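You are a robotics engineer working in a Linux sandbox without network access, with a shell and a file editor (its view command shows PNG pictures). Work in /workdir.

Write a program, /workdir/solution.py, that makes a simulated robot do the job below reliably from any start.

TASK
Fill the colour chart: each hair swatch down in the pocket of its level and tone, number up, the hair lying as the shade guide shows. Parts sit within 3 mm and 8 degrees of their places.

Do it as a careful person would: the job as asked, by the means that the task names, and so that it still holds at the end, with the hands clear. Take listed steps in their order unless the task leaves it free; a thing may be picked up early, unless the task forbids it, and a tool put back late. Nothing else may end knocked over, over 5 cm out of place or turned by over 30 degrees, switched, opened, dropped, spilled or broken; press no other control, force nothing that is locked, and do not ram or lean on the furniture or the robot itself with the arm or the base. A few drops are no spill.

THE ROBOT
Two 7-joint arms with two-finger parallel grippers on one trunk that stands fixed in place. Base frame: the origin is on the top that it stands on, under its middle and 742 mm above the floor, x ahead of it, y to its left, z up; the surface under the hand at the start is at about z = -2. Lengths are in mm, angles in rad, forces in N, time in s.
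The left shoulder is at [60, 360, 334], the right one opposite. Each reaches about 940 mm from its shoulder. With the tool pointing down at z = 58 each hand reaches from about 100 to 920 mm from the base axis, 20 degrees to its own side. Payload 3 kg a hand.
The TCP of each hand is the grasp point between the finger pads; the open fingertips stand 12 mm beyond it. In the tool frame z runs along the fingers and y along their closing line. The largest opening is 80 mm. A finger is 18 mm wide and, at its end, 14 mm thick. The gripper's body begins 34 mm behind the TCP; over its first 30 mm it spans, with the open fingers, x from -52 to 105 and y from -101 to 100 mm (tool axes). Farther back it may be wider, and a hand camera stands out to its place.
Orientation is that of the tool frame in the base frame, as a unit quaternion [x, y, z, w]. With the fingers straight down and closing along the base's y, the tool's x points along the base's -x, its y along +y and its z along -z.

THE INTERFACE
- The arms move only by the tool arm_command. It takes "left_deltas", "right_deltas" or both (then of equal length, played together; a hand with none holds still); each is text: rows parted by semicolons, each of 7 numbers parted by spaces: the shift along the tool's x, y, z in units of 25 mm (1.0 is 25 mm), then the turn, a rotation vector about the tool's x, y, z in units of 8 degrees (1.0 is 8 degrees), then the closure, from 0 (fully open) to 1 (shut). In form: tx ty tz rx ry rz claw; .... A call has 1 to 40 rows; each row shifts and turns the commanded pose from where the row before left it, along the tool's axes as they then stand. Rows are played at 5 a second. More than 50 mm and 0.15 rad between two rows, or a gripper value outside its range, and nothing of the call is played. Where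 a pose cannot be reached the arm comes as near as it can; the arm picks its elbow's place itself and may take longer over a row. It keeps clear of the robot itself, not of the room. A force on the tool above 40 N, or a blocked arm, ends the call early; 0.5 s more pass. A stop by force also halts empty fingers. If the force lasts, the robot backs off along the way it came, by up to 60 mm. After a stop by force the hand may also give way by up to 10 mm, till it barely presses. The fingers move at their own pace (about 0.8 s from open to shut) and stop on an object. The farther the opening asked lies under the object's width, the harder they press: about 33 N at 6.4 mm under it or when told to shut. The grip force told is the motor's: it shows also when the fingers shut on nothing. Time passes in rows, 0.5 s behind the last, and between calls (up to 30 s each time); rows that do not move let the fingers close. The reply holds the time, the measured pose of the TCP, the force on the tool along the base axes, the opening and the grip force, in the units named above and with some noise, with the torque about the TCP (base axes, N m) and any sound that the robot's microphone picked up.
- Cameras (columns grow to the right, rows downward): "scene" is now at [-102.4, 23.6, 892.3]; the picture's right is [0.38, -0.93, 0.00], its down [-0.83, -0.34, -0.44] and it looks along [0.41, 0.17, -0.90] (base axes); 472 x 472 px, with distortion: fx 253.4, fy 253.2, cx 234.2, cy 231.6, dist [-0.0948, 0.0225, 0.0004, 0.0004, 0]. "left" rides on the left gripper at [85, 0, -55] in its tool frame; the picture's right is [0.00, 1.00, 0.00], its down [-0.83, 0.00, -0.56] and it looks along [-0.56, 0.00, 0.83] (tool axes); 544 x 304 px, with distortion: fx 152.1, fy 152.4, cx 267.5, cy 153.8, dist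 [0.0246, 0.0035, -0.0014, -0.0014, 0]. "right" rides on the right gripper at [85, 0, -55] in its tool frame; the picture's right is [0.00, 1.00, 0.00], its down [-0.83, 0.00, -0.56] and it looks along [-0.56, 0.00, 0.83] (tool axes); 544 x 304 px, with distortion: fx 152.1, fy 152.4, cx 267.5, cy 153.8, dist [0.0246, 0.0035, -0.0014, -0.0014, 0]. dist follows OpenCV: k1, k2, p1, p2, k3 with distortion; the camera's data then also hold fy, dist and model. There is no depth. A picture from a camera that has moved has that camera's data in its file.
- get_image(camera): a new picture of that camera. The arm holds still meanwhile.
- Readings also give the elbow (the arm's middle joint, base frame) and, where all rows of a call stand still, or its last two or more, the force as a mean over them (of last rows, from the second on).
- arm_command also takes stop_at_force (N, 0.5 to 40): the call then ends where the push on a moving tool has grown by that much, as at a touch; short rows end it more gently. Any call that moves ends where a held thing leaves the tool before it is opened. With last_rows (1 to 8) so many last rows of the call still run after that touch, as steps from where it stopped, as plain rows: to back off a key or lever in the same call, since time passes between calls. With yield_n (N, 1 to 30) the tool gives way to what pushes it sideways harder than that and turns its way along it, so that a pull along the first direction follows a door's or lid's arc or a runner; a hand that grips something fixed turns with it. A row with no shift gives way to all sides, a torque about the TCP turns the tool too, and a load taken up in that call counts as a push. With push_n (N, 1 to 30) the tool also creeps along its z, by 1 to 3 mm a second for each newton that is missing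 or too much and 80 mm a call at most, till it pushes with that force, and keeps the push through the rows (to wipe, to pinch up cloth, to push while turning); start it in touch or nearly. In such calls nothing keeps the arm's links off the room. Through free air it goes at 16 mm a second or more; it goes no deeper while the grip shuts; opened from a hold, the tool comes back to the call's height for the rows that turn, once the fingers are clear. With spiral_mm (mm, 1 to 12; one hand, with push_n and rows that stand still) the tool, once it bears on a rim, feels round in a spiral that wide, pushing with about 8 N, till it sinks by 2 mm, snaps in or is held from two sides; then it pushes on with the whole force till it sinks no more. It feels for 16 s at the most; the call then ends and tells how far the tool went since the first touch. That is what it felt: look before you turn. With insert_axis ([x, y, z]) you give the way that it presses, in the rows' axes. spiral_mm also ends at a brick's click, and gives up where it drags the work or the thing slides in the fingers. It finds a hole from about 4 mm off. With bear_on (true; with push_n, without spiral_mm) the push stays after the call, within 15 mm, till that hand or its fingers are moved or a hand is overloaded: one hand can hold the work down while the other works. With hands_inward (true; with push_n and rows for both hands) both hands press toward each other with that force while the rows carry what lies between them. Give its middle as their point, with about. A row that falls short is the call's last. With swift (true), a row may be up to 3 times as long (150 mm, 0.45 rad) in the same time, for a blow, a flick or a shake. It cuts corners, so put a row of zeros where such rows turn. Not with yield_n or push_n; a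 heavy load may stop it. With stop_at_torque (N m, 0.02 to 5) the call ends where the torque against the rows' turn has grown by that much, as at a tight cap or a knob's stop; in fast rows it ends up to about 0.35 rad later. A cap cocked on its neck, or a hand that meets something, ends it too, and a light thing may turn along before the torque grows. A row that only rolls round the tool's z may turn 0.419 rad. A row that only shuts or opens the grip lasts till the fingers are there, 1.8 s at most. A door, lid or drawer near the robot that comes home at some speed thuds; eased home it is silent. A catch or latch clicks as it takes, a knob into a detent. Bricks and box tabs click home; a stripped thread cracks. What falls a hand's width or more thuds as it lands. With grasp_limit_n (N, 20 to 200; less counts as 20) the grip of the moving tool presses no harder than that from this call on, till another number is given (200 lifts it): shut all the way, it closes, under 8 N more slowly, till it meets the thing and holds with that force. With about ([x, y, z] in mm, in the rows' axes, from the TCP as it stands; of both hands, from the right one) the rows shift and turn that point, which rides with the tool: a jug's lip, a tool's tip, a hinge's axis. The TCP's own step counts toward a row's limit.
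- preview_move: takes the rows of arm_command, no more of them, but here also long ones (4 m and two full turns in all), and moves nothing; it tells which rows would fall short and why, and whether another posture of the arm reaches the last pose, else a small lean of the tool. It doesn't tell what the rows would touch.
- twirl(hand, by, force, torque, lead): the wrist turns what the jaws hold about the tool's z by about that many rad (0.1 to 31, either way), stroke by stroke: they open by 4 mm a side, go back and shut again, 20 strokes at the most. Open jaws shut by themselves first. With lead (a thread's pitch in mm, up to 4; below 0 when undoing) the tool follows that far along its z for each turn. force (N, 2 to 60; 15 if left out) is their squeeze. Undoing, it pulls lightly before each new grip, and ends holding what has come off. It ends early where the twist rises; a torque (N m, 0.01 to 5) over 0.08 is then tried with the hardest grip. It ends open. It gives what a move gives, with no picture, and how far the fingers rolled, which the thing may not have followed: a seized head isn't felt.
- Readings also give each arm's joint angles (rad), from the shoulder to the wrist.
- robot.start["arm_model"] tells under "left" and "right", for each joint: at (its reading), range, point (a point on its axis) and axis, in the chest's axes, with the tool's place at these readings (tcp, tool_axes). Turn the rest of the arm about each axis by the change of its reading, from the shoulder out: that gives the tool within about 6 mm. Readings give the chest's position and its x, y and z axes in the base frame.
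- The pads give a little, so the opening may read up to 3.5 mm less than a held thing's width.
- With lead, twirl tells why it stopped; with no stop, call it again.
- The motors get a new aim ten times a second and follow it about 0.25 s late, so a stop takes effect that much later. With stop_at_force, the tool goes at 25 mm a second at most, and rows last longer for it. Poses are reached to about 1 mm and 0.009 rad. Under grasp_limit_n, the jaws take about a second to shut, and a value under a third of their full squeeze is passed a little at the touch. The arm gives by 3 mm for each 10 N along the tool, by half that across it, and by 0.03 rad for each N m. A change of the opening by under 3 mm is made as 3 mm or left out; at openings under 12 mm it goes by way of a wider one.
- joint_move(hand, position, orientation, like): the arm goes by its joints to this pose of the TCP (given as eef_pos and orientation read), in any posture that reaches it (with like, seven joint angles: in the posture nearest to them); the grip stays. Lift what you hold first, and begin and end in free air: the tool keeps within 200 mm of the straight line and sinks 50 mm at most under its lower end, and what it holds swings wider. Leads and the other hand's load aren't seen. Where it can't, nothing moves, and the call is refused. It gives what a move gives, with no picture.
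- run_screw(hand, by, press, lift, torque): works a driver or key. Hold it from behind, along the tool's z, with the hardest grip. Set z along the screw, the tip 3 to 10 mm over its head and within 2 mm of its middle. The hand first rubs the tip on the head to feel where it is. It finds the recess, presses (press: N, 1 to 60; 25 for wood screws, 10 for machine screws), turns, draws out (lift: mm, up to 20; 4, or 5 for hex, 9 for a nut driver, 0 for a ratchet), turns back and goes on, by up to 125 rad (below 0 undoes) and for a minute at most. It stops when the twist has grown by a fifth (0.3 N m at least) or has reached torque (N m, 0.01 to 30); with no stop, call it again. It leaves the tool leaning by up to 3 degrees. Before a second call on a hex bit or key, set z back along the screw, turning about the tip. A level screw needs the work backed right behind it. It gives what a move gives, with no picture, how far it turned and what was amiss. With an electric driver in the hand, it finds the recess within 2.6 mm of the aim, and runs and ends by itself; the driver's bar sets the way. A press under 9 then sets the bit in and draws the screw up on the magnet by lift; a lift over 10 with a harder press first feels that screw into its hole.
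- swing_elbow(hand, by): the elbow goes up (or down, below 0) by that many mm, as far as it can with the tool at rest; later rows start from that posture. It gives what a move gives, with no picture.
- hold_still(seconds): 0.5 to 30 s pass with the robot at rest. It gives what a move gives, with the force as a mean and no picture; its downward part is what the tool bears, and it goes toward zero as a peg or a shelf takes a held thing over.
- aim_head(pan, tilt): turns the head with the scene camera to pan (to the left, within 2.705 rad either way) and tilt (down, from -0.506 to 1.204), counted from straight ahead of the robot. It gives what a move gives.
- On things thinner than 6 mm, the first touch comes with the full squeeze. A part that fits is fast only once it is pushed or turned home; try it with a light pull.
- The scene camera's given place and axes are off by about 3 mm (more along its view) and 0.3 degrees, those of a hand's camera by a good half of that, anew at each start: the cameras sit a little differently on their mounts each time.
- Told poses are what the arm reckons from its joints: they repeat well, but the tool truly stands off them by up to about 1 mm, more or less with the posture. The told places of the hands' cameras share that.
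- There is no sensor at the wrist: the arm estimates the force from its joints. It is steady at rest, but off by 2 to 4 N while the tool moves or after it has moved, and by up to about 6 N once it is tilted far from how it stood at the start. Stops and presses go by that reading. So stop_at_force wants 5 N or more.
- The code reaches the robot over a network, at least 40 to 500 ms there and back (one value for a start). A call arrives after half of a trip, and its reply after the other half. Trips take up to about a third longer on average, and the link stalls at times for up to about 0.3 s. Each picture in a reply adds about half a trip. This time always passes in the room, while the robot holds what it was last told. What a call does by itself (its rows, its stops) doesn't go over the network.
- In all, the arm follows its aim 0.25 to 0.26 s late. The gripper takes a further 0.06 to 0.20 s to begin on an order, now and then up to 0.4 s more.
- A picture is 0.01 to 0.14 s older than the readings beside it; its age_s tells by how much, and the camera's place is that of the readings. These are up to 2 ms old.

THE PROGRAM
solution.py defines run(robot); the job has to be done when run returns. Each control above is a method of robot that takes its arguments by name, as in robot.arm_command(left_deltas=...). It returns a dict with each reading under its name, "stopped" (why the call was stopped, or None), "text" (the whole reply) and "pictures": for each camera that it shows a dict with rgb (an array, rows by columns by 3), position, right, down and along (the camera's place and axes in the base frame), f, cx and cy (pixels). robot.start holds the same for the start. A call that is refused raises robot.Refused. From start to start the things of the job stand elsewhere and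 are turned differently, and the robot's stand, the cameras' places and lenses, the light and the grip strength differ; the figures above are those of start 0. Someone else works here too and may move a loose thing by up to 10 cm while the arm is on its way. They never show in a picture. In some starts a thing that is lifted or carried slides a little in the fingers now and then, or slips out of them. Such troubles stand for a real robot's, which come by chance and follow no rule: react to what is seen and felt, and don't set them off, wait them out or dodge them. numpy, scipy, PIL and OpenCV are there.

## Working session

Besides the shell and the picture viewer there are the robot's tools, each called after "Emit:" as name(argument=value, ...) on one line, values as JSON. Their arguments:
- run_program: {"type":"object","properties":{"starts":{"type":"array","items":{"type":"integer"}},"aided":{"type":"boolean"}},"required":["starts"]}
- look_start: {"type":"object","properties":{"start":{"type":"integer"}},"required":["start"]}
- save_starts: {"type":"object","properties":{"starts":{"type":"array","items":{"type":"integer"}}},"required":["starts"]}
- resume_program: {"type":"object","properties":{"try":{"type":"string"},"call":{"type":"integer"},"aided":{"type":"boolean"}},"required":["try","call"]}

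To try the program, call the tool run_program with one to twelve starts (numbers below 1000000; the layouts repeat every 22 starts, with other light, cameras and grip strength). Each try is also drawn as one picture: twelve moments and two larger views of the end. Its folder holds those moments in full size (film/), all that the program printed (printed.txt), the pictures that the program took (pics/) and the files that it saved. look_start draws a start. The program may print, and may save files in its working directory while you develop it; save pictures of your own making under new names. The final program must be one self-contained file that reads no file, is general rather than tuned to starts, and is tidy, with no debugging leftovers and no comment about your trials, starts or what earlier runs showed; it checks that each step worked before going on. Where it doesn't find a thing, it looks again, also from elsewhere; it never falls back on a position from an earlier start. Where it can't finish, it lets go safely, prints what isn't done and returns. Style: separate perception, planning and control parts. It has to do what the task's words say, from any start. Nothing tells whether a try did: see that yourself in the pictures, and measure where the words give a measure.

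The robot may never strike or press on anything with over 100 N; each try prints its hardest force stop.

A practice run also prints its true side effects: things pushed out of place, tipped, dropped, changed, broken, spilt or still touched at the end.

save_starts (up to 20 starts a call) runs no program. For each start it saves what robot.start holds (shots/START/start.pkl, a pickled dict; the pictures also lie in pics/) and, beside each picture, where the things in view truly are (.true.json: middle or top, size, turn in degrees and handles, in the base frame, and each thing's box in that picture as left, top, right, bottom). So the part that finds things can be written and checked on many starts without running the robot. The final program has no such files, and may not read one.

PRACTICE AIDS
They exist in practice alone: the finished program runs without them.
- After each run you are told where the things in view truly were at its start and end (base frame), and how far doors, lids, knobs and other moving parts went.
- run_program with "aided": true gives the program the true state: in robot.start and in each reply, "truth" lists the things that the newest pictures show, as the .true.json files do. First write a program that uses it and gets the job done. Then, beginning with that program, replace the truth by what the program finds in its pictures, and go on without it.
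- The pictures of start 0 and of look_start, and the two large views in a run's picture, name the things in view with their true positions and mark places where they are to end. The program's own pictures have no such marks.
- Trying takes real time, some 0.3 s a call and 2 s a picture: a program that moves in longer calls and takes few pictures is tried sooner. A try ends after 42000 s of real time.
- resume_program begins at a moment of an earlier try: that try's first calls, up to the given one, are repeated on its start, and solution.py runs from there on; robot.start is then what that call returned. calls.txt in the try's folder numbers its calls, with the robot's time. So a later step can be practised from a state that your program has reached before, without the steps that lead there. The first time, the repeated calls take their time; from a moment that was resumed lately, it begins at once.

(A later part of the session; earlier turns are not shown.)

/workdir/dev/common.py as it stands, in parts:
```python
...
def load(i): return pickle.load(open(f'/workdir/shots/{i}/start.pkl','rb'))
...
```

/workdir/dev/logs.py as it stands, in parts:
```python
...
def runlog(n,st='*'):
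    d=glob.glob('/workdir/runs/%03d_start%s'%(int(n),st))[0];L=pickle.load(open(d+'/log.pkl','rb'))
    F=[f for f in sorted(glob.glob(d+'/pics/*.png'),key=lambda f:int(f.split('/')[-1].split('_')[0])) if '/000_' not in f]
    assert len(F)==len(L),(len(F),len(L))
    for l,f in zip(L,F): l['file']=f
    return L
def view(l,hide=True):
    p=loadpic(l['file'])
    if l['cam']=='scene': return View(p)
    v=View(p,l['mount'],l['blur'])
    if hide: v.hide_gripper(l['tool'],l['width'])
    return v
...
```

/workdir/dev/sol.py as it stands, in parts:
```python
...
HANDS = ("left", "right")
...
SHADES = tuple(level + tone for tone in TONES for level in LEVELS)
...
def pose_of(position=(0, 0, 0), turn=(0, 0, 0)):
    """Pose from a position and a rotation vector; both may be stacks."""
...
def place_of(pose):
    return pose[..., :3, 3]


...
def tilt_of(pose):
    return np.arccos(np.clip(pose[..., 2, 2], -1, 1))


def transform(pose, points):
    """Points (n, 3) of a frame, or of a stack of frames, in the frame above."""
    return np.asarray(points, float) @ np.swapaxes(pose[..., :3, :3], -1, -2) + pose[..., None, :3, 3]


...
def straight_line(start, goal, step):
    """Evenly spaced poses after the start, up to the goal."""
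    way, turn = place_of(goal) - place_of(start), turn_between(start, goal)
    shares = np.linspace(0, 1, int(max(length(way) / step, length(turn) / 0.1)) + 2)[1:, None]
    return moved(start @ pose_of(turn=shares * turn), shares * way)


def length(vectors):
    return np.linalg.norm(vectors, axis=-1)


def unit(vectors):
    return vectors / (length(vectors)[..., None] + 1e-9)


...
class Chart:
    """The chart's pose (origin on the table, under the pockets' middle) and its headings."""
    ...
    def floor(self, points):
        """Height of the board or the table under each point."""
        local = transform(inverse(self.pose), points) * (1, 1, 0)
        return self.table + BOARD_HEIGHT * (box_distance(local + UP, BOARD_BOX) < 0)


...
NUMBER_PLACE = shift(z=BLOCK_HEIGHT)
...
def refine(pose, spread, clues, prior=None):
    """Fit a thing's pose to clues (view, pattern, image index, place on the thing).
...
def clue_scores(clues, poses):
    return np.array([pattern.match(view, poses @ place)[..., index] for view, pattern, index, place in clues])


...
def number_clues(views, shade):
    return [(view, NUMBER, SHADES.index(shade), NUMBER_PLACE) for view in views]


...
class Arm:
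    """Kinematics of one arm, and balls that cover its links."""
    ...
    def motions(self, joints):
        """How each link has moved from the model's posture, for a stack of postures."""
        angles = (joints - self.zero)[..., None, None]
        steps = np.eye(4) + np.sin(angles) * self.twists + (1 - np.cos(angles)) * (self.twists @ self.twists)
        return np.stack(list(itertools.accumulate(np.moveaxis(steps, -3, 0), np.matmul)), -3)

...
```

Emit:
run_program(starts=[16], aided=true)

```text
start 16: the program ran to its end; ended at 216 s after 160 calls; force stops 0; side effects: none; picture: runs/012_start16/film.png
truly, at the start (base frame, mm): hair swatch middle [500.0, -89.0, 5.0], turned 141.0 degrees; hair swatch middle [397.0, -135.0, 5.0], turned 60.0 degrees; hair swatch middle [301.0, 398.0, 5.0], turned -140.0 degrees; hair swatch middle [189.0, -283.0, 5.0], turned -96.0 degrees; hair swatch middle [415.0, 508.0, 5.0], turned -169.0 degrees; hair swatch middle [208.0, -183.0, 5.0], turned 53.0 degrees; hair swatch middle [465.0, -200.0, 5.0], turned 88.0 degrees; hair swatch middle [557.0, 274.0, 5.0], turned 71.0 degrees; hair swatch middle [370.0, 391.0, 5.0], turned 9.0 degrees; hair swatch middle [146.0, 239.0, 5.0], turned 162.0 degrees; hair swatch middle [325.0, -346.0, 5.0], turned 20.0 degrees; hair swatch middle [311.0, -90.0, 5.0], turned 114.0 degrees; hair swatch middle [471.0, 274.0, 5.0], turned 4.0 degrees; hair swatch middle [167.0, -13.0, 5.0], turned -36.0 degrees; hair swatch middle [371.0, 292.0, 5.0], turned -78.0 degrees; shade guide middle [700.0, 65.0, 129.0], turned -94.0 degrees
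truly, at the end (base frame, mm): hair swatch middle [500.0, -89.0, 5.0], turned 141.0 degrees; hair swatch middle [397.0, -135.0, 5.0], turned 60.0 degrees; hair swatch middle [301.0, 398.0, 5.0], turned -140.0 degrees; hair swatch middle [189.0, -283.0, 5.0], turned -96.0 degrees; hair swatch middle [415.0, 508.0, 5.0], turned -169.0 degrees; hair swatch middle [208.0, -183.0, 5.0], turned 53.0 degrees; hair swatch middle [465.0, -200.0, 5.0], turned 88.0 degrees; hair swatch middle [557.0, 274.0, 5.0], turned 71.0 degrees; hair swatch middle [370.0, 391.0, 5.0], turned 9.0 degrees; hair swatch middle [146.0, 239.0, 5.0], turned 162.0 degrees; hair swatch middle [325.0, -346.0, 5.0], turned 20.0 degrees; hair swatch middle [311.0, -90.0, 5.0], turned 114.0 degrees; hair swatch middle [471.0, 274.0, 5.0], turned 4.0 degrees; hair swatch middle [167.0, -13.0, 5.0], turned -36.0 degrees; hair swatch middle [371.0, 292.0, 5.0], turned -78.0 degrees
left 300 -300 60 0 [ 0.81  0.82  0.52  1.54 -0.48  0.91 -0.61] [ 1.22  0.74  0.    1.56  0.    0.84 -0.88] 91.0
left 400 0 180 0 [ 0.61  0.25  0.19  2.42 -0.1   0.48  0.88] [ 0.81  0.25 -0.    2.42 -0.    0.47  0.81] 17.0
left 220 -400 -160 30 [1.02 1.05 0.39 1.11 0.21 1.02 1.46] [1.14 1.03 0.2  1.1  0.41 1.05 1.38] 31.0
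left 400 0 180 0 [ 0.63  0.25  0.18  2.42 -0.09  0.48  0.88] [0.81 0.24 0.   2.42 0.   0.48 0.81] 16.0
skip 250 150
left 400 0 180 0 [ 0.63  0.25  0.18  2.41 -0.09  0.48  0.88] [ 0.82  0.25 -0.    2.42 -0.    0.48  0.82] 16.0
  swing [ 0.29  0.49  0.92  2.3  -0.68  0.64 -2.38] [ 0.56  0.37  0.64  2.32 -0.42  0.56 -2.56] 131.0 78.0 head pan, tilt: [0.183, 1.1]
left 200 -150 -90 0 [ 0.51  0.45  0.75  2.27 -0.55  0.6  -3.03] [ 1.3   0.32  0.    2.3   0.    0.52 -3.41] 104.0
left 350 50 0 0 [ 0.28  0.11  0.52  2.65 -0.15  0.39 -2.21] [ 0.82  0.1  -0.    2.66 -0.01  0.38 -2.31] 38.0
left 450 300 100 0 [-0.02  0.04  0.17  2.74 -0.02  0.36 -1.23] [ 0.15  0.03 -0.    2.75 -0.    0.36 -1.24] 12.0
left 400 0 180 0 [ 0.53  0.26  0.27  2.41 -0.14  0.49  0.92] [0.81 0.25 0.   2.41 0.   0.48 0.82] 25.0
skip 130 120
left 400 0 180 0 [ 0.52  0.26  0.27  2.41 -0.14  0.49  0.91] [0.81 0.25 0.   2.42 0.   0.48 0.81] 25.0
right 300 -300 60 0 [ 0.78  0.83  0.55  1.55 -0.52  0.91 -0.59] [ 1.22  0.74  0.    1.57  0.    0.84 -0.87] 99.0
right 400 0 180 0 [ 0.57  0.26  0.23  2.42 -0.13  0.48  0.9 ] [ 0.81  0.25 -0.    2.42 -0.    0.48  0.82] 21.0
right 220 -400 -160 30 [1.01 1.07 0.42 1.11 0.18 1.02 1.47] [1.14 1.03 0.2  1.1  0.41 1.05 1.38] 35.0
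right 400 0 180 0 [ 0.59  0.25  0.21  2.42 -0.11  0.48  0.89] [0.81 0.25 0.   2.42 0.01 0.47 0.81] 19.0
skip 250 150
right 400 0 180 0 [ 0.6   0.26  0.2   2.42 -0.11  0.48  0.89] [0.81 0.25 0.   2.42 0.   0.48 0.82] 19.0
  swing [ 0.24  0.54  0.96  2.29 -0.74  0.67 -2.34] [ 0.65  0.36  0.56  2.33 -0.36  0.54 -2.6 ] 146.0 66.0 head pan, tilt: [0.183, 1.1]
right 200 -150 -90 0 [ 0.63  0.41  0.65  2.28 -0.47  0.58 -3.09] [ 1.31  0.32 -0.    2.3  -0.01  0.52 -3.41] 84.0
right 350 50 0 0 [ 0.39  0.1   0.41  2.65 -0.12  0.39 -2.23] [ 0.82  0.1  -0.    2.65 -0.01  0.39 -2.31] 30.0
right 450 300 100 0 [ 0.08  0.03  0.07  2.75 -0.    0.36 -1.24] [ 0.15  0.03  0.    2.75  0.    0.36 -1.24] 5.0
right 400 0 180 0 [ 0.61  0.25  0.2   2.41 -0.11  0.49  0.9 ] [ 0.81  0.25 -0.    2.41 -0.    0.48  0.82] 18.0
skip 130 120
right 400 0 180 0 [ 0.6   0.25  0.2   2.42 -0.11  0.48  0.89] [0.81 0.25 0.   2.42 0.   0.48 0.81] 18.0
```

```bash
cd /workdir/dev; cat > tmp1.py <<'E'
from logs import *
log,s=pickle.load(open('../runs/012_start16/elbow.pkl','rb'))
arms={h:Arm(s['arm_model'][h],pose_of(s['chest position'])) for h in HANDS}
def jac(arm,q,T):
    m=arm.motions(q);now=m[-1]@arm.tool_at_zero
    e=np.r_[(place_of(T)-place_of(now))/300,Rotation.from_matrix(T[:3,:3]@now[:3,:3].T).as_rotvec()]
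    ax=(m[:,:3,:3]@arm.axes[...,None])[...,0];lv=place_of(now)-transform(m,arm.points[:,None])[:,0]
    return np.hstack([np.cross(ax,lv)/300,ax]).T,e
print(s['left_joint angles'],s['right_joint angles'])
for name,kind,a,q,P,q2,el in log:
    if kind!='move' or name!='left': continue
    arm=arms[name];q=q.copy()
    for T in P:
        for U in straight_line(a,T,18):
            for _ in range(3): J,e=jac(arm,q,U);q+=np.linalg.pinv(J)@e
        a=T
    n=np.linalg.svd(J)[2][-1];n*=np.sign(n[2])
    print(len(P),q2,'n',n,'res %.3f'%(n@(q2-q)),'off %.3f'%length((q2-q)-n*(n@(q2-q))))
E
OMP_NUM_THREADS=1 python tmp1.py
```

```text
[0.126, 0.073, 0.082, 2.091, -0.007, 0.977, 0.211] [0.094, -0.063, 0.112, 2.304, 0.009, 0.901, 0.199]
3 [ 0.03 -0.81  0.08  2.47  0.06  1.48 -0.14] n [-0.7  -0.04  0.48 -0.01  0.35  0.03 -0.4 ] res -0.002 off 0.002
3 [ 0.15 -0.79  0.17  2.55  0.12  1.37 -0.19] n [-0.67 -0.08  0.51 -0.01  0.37  0.06 -0.38] res -0.004 off 0.006
3 [ 0.28 -0.7   0.27  2.59  0.18  1.23 -0.25] n [-0.65 -0.11  0.54 -0.02  0.38  0.07 -0.35] res -0.005 off 0.004
3 [ 0.37 -0.53  0.36  2.57  0.21  1.08 -0.31] n [-0.64 -0.12  0.59 -0.02  0.36  0.07 -0.3 ] res -0.006 off 0.004
3 [ 0.42 -0.31  0.46  2.49  0.17  0.94 -0.36] n [-0.67 -0.1   0.65 -0.01  0.28  0.04 -0.21] res -0.005 off 0.006
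3 [ 0.46 -0.06  0.55  2.37  0.05  0.83 -0.38] n [-0.71 -0.03  0.7  -0.    0.07  0.   -0.05] res -0.006 off 0.006
3 [ 0.52  0.21  0.57  2.19 -0.16  0.78 -0.38] n [-0.67  0.09  0.68 -0.01 -0.24  0.02  0.17] res -0.005 off 0.005
3 [ 0.63  0.47  0.55  1.96 -0.34  0.8  -0.42] n [-0.57  0.16  0.61 -0.03 -0.43  0.09  0.28] res -0.001 off 0.002
3 [ 0.76  0.73  0.52  1.66 -0.45  0.87 -0.55] n [-0.47  0.19  0.58 -0.04 -0.54  0.14  0.3 ] res -0.002 off 0.003
1 [ 0.81  0.82  0.52  1.54 -0.48  0.91 -0.61] n [-0.44  0.19  0.58 -0.04 -0.56  0.15  0.29] res -0.001 off 0.007
3 [ 0.73  0.7   0.5   1.74 -0.44  0.81 -0.32] n [-0.49  0.17  0.58 -0.04 -0.53  0.13  0.31] res 0.048 off 0.009
3 [ 0.69  0.59  0.45  1.91 -0.38  0.72 -0.07] n [-0.53  0.15  0.57 -0.03 -0.51  0.11  0.32] res -0.003 off 0.013
3 [ 0.67  0.49  0.4   2.05 -0.31  0.65  0.17] n [-0.57  0.12  0.58 -0.03 -0.48  0.08  0.31] res 0.000 off 0.006
3 [ 0.65  0.41  0.34  2.18 -0.24  0.58  0.39] n [-0.6   0.09  0.59 -0.02 -0.44  0.06  0.3 ] res -0.001 off 0.007
3 [ 0.63  0.33  0.28  2.29 -0.18  0.53  0.61] n [-0.63  0.06  0.6  -0.01 -0.4   0.04  0.28] res 0.000 off 0.006
3 [ 0.62  0.27  0.21  2.39 -0.12  0.49  0.82] n [-0.65  0.04  0.62 -0.01 -0.36  0.02  0.25] res -0.000 off 0.004
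1 [ 0.61  0.25  0.19  2.42 -0.1   0.48  0.88] n [-0.66  0.03  0.62 -0.01 -0.34  0.02  0.24] res -0.000 off 0.007
3 [0.67 0.36 0.28 2.25 0.02 0.58 0.98] n [-0.62  0.06  0.6   0.   -0.41 -0.    0.28] res 0.001 off 0.010
3 [0.74 0.49 0.34 2.04 0.1  0.68 1.11] n [-0.57  0.09  0.58  0.01 -0.47 -0.03  0.32] res -0.003 off 0.008
3 [0.84 0.66 0.36 1.77 0.15 0.78 1.24] n [-0.51  0.12  0.57  0.01 -0.53 -0.05  0.33] res -0.004 off 0.011
3 [0.94 0.87 0.39 1.43 0.2  0.9  1.37] n [-0.44  0.13  0.58  0.02 -0.59 -0.06  0.31] res -0.002 off 0.009
2 [1.02 1.05 0.39 1.11 0.21 1.02 1.46] n [-0.36  0.13  0.61  0.02 -0.64 -0.06  0.27] res -0.004 off 0.008
3 [0.9  0.79 0.38 1.56 0.19 0.86 1.32] n [-0.47  0.13  0.58  0.02 -0.57 -0.06  0.32] res -0.005 off 0.006
3 [0.81 0.6  0.35 1.87 0.15 0.74 1.19] n [-0.54  0.11  0.58  0.01 -0.51 -0.04  0.32] res -0.003 off 0.004
3 [0.74 0.45 0.3  2.11 0.09 0.65 1.07] n [-0.6   0.08  0.59  0.01 -0.45 -0.02  0.3 ] res -0.001 off 0.008
3 [ 0.67  0.32  0.24  2.3  -0.    0.56  0.94] n [-0.64  0.05  0.61 -0.   -0.38  0.    0.27] res -0.000 off 0.010
2 [ 0.63  0.25  0.18  2.42 -0.09  0.48  0.88] n [-0.66  0.03  0.62 -0.01 -0.34  0.02  0.24] res 0.001 off 0.006
1 [ 0.63  0.25  0.18  2.41 -0.09  0.48  0.88] n [-0.66  0.03  0.62 -0.01 -0.34  0.02  0.24] res -0.001 off 0.004
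3 [ 0.6   0.25  0.24  2.42 -0.13  0.48  0.58] n [-0.66  0.04  0.62 -0.01 -0.34  0.02  0.24] res 0.002 off 0.004
3 [ 0.56  0.25  0.31  2.42 -0.17  0.48  0.27] n [-0.66  0.06  0.62 -0.01 -0.35  0.03  0.25] res 0.001 off 0.004
3 [ 0.53  0.26  0.38  2.42 -0.21  0.49 -0.04] n [-0.65  0.07  0.61 -0.01 -0.36  0.04  0.26] res 0.000 off 0.008
3 [ 0.5   0.27  0.45  2.42 -0.25  0.49 -0.34] n [-0.64  0.09  0.6  -0.02 -0.38  0.05  0.27] res 0.000 off 0.005
3 [ 0.47  0.28  0.52  2.41 -0.3   0.5  -0.63] n [-0.63  0.11  0.59 -0.02 -0.39  0.06  0.28] res 0.001 off 0.006
3 [ 0.43  0.3   0.59  2.4  -0.34  0.51 -0.95] n [-0.62  0.13  0.58 -0.03 -0.42  0.07  0.29] res 0.003 off 0.018
3 [ 0.4   0.33  0.66  2.39 -0.4   0.53 -1.23] n [-0.6   0.16  0.56 -0.03 -0.44  0.09  0.31] res 0.000 off 0.006
3 [ 0.37  0.36  0.72  2.37 -0.47  0.55 -1.52] n [-0.58  0.19  0.54 -0.04 -0.47  0.12  0.32] res 0.003 off 0.006
3 [ 0.34  0.39  0.79  2.35 -0.53  0.57 -1.8 ] n [-0.55  0.23  0.52 -0.05 -0.49  0.15  0.34] res 0.002 off 0.009
3 [ 0.31  0.44  0.85  2.33 -0.61  0.6  -2.09] n [-0.51  0.27  0.5  -0.05 -0.51  0.18  0.34] res 0.002 off 0.009
3 [ 0.29  0.49  0.92  2.3  -0.68  0.64 -2.38] n [-0.48  0.31  0.48 -0.06 -0.53  0.22  0.34] res 0.004 off 0.012
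3 [ 0.53  0.42  0.71  2.29 -0.5   0.58 -2.84] n [-0.56  0.2   0.54 -0.04 -0.48  0.13  0.33] res 0.014 off 0.005
2 [ 0.51  0.45  0.75  2.27 -0.55  0.6  -3.03] n [-0.54  0.23  0.53 -0.05 -0.5   0.16  0.33] res 0.006 off 0.006
3 [ 0.47  0.35  0.7   2.39 -0.45  0.53 -2.86] n [-0.58  0.19  0.54 -0.04 -0.47  0.12  0.32] res -0.037 off 0.007
3 [ 0.42  0.27  0.67  2.48 -0.36  0.47 -2.69] n [-0.62  0.14  0.58 -0.03 -0.41  0.07  0.29] res 0.009 off 0.007
3 [ 0.36  0.2   0.63  2.56 -0.27  0.43 -2.54] n [-0.66  0.1   0.61 -0.02 -0.35  0.04  0.25] res 0.009 off 0.014
3 [ 0.32  0.15  0.58  2.61 -0.2   0.41 -2.39] n [-0.68  0.07  0.64 -0.01 -0.29  0.02  0.2 ] res 0.005 off 0.011
3 [ 0.28  0.11  0.52  2.65 -0.15  0.39 -2.21] n [-0.7   0.05  0.66 -0.01 -0.23  0.01  0.16] res 0.004 off 0.012
3 [ 0.23  0.06  0.46  2.72 -0.08  0.36 -2.04] n [-0.71  0.02  0.68 -0.   -0.13  0.    0.1 ] res 0.001 off 0.005
3 [ 0.18  0.03  0.4   2.76 -0.03  0.35 -1.88] n [-0.71  0.01  0.7  -0.   -0.07  0.    0.05] res -0.000 off 0.013
3 [ 0.12  0.01  0.33  2.77 -0.03  0.35 -1.68] n [-0.71  0.    0.7  -0.   -0.03  0.    0.02] res -0.002 off 0.019
3 [ 0.06  0.01  0.26  2.78 -0.01  0.35 -1.5 ] n [-0.71  0.    0.7  -0.   -0.03  0.    0.02] res -0.000 off 0.006
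3 [ 0.    0.02  0.19  2.76 -0.01  0.36 -1.31] n [-0.71  0.    0.7  -0.   -0.06  0.    0.04] res -0.001 off 0.009
1 [-0.02  0.04  0.17  2.74 -0.02  0.36 -1.23] n [-0.71  0.    0.7  -0.   -0.07  0.    0.05] res 0.000 off 0.003
3 [ 0.08  0.04  0.23  2.73 -0.02  0.36 -0.77] n [-0.71  0.01  0.69 -0.   -0.09  0.    0.06] res -0.001 off 0.011
3 [ 0.18  0.07  0.28  2.69 -0.07  0.38 -0.28] n [-0.71  0.02  0.68 -0.   -0.15  0.    0.11] res 0.001 off 0.012
3 [ 0.3   0.13  0.29  2.61 -0.1   0.41  0.2 ] n [-0.7   0.03  0.66 -0.   -0.23  0.01  0.17] res -0.000 off 0.012
3 [ 0.43  0.2   0.29  2.5  -0.13  0.46  0.64] n [-0.67  0.04  0.63 -0.01 -0.31  0.02  0.22] res 0.001 off 0.009
2 [ 0.53  0.26  0.27  2.41 -0.14  0.49  0.92] n [-0.66  0.05  0.62 -0.01 -0.35  0.02  0.25] res -0.002 off 0.008
1 [ 0.52  0.26  0.27  2.41 -0.14  0.49  0.91] n [-0.66  0.05  0.62 -0.01 -0.35  0.02  0.25] res -0.001 off 0.010
```

```bash
cd /workdir/dev
cat > tmp1.py <<'E'
from logs import *
R=[]
for st in sys.argv[1:]:
  L=runlog(11,st)
  for l in L[:110]:
    rs=[n for n in l['notes'] if n[0]=='read']
    if not rs: continue
    v=view(l)
    for _,P,sc,sh in rs:
        cl=number_clues([v],SHADES[sc.argmax()]);F=refine(P,(3,3,3,.3,.3,.2),cl)
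        R.append((sh,np.degrees(np.arccos(unit(place_of(v.pose)-place_of(P@NUMBER_PLACE))[2])),np.degrees(tilt_of(F)),clue_scores(cl,P)[0],clue_scores(cl,F)[0],P[2,3]-Chart(L[-1]['chart']).floor(place_of(P)[None])[0]))
pickle.dump(R,open('../tmp/t%s.pkl'%sys.argv[1],'wb'))
E
(OMP_NUM_THREADS=1 python tmp1.py 38 4 & OMP_NUM_THREADS=1 python tmp1.py 2 25; wait); python - <<'E'
import pickle,numpy as np
np.set_printoptions(suppress=True,precision=2,linewidth=200)
R=np.array(pickle.load(open('/workdir/tmp/t38.pkl','rb'))+pickle.load(open('/workdir/tmp/t2.pkl','rb')))
for a,b in ((0,15),(15,30),(30,40),(40,50),(50,70)):
    r=R[(R[:,1]>=a)&(R[:,1]<b)];g=(1-r[:,3])/(1-r[:,4])
    if len(r): print(a,b,len(r),'tilt',np.percentile(r[:,2],[50,90,100]),'gain',np.percentile(g,[50,90,100]),'score',np.percentile(r[:,3],[0,10,50]),'dz',np.percentile(r[:,5],[0,10,50,90,100]))
E
```

```text
0 15 71 tilt [2.14 4.32 8.01] gain [1.02 1.05 1.09] score [0.97 0.98 0.99] dz [-0.72 -0.2   1.03  2.28  2.8 ]
15 30 38 tilt [1.04 2.15 3.53] gain [1.01 1.04 1.13] score [0.94 0.98 0.98] dz [-0.23  0.1   0.76  2.24  2.91]
30 40 38 tilt [0.8  1.88 2.48] gain [1.02 1.08 1.16] score [0.96 0.96 0.98] dz [-0.61 -0.13  0.86  2.57  3.4 ]
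40 50 159 tilt [0.69 1.58 3.98] gain [1.02 1.07 1.44] score [0.93 0.96 0.98] dz [-1.24 -0.02  0.98  2.57  3.35]
50 70 39 tilt [0.6  1.35 2.55] gain [1.02 1.08 1.19] score [0.93 0.95 0.97] dz [-0.88 -0.43  0.38  1.4   2.48]
```

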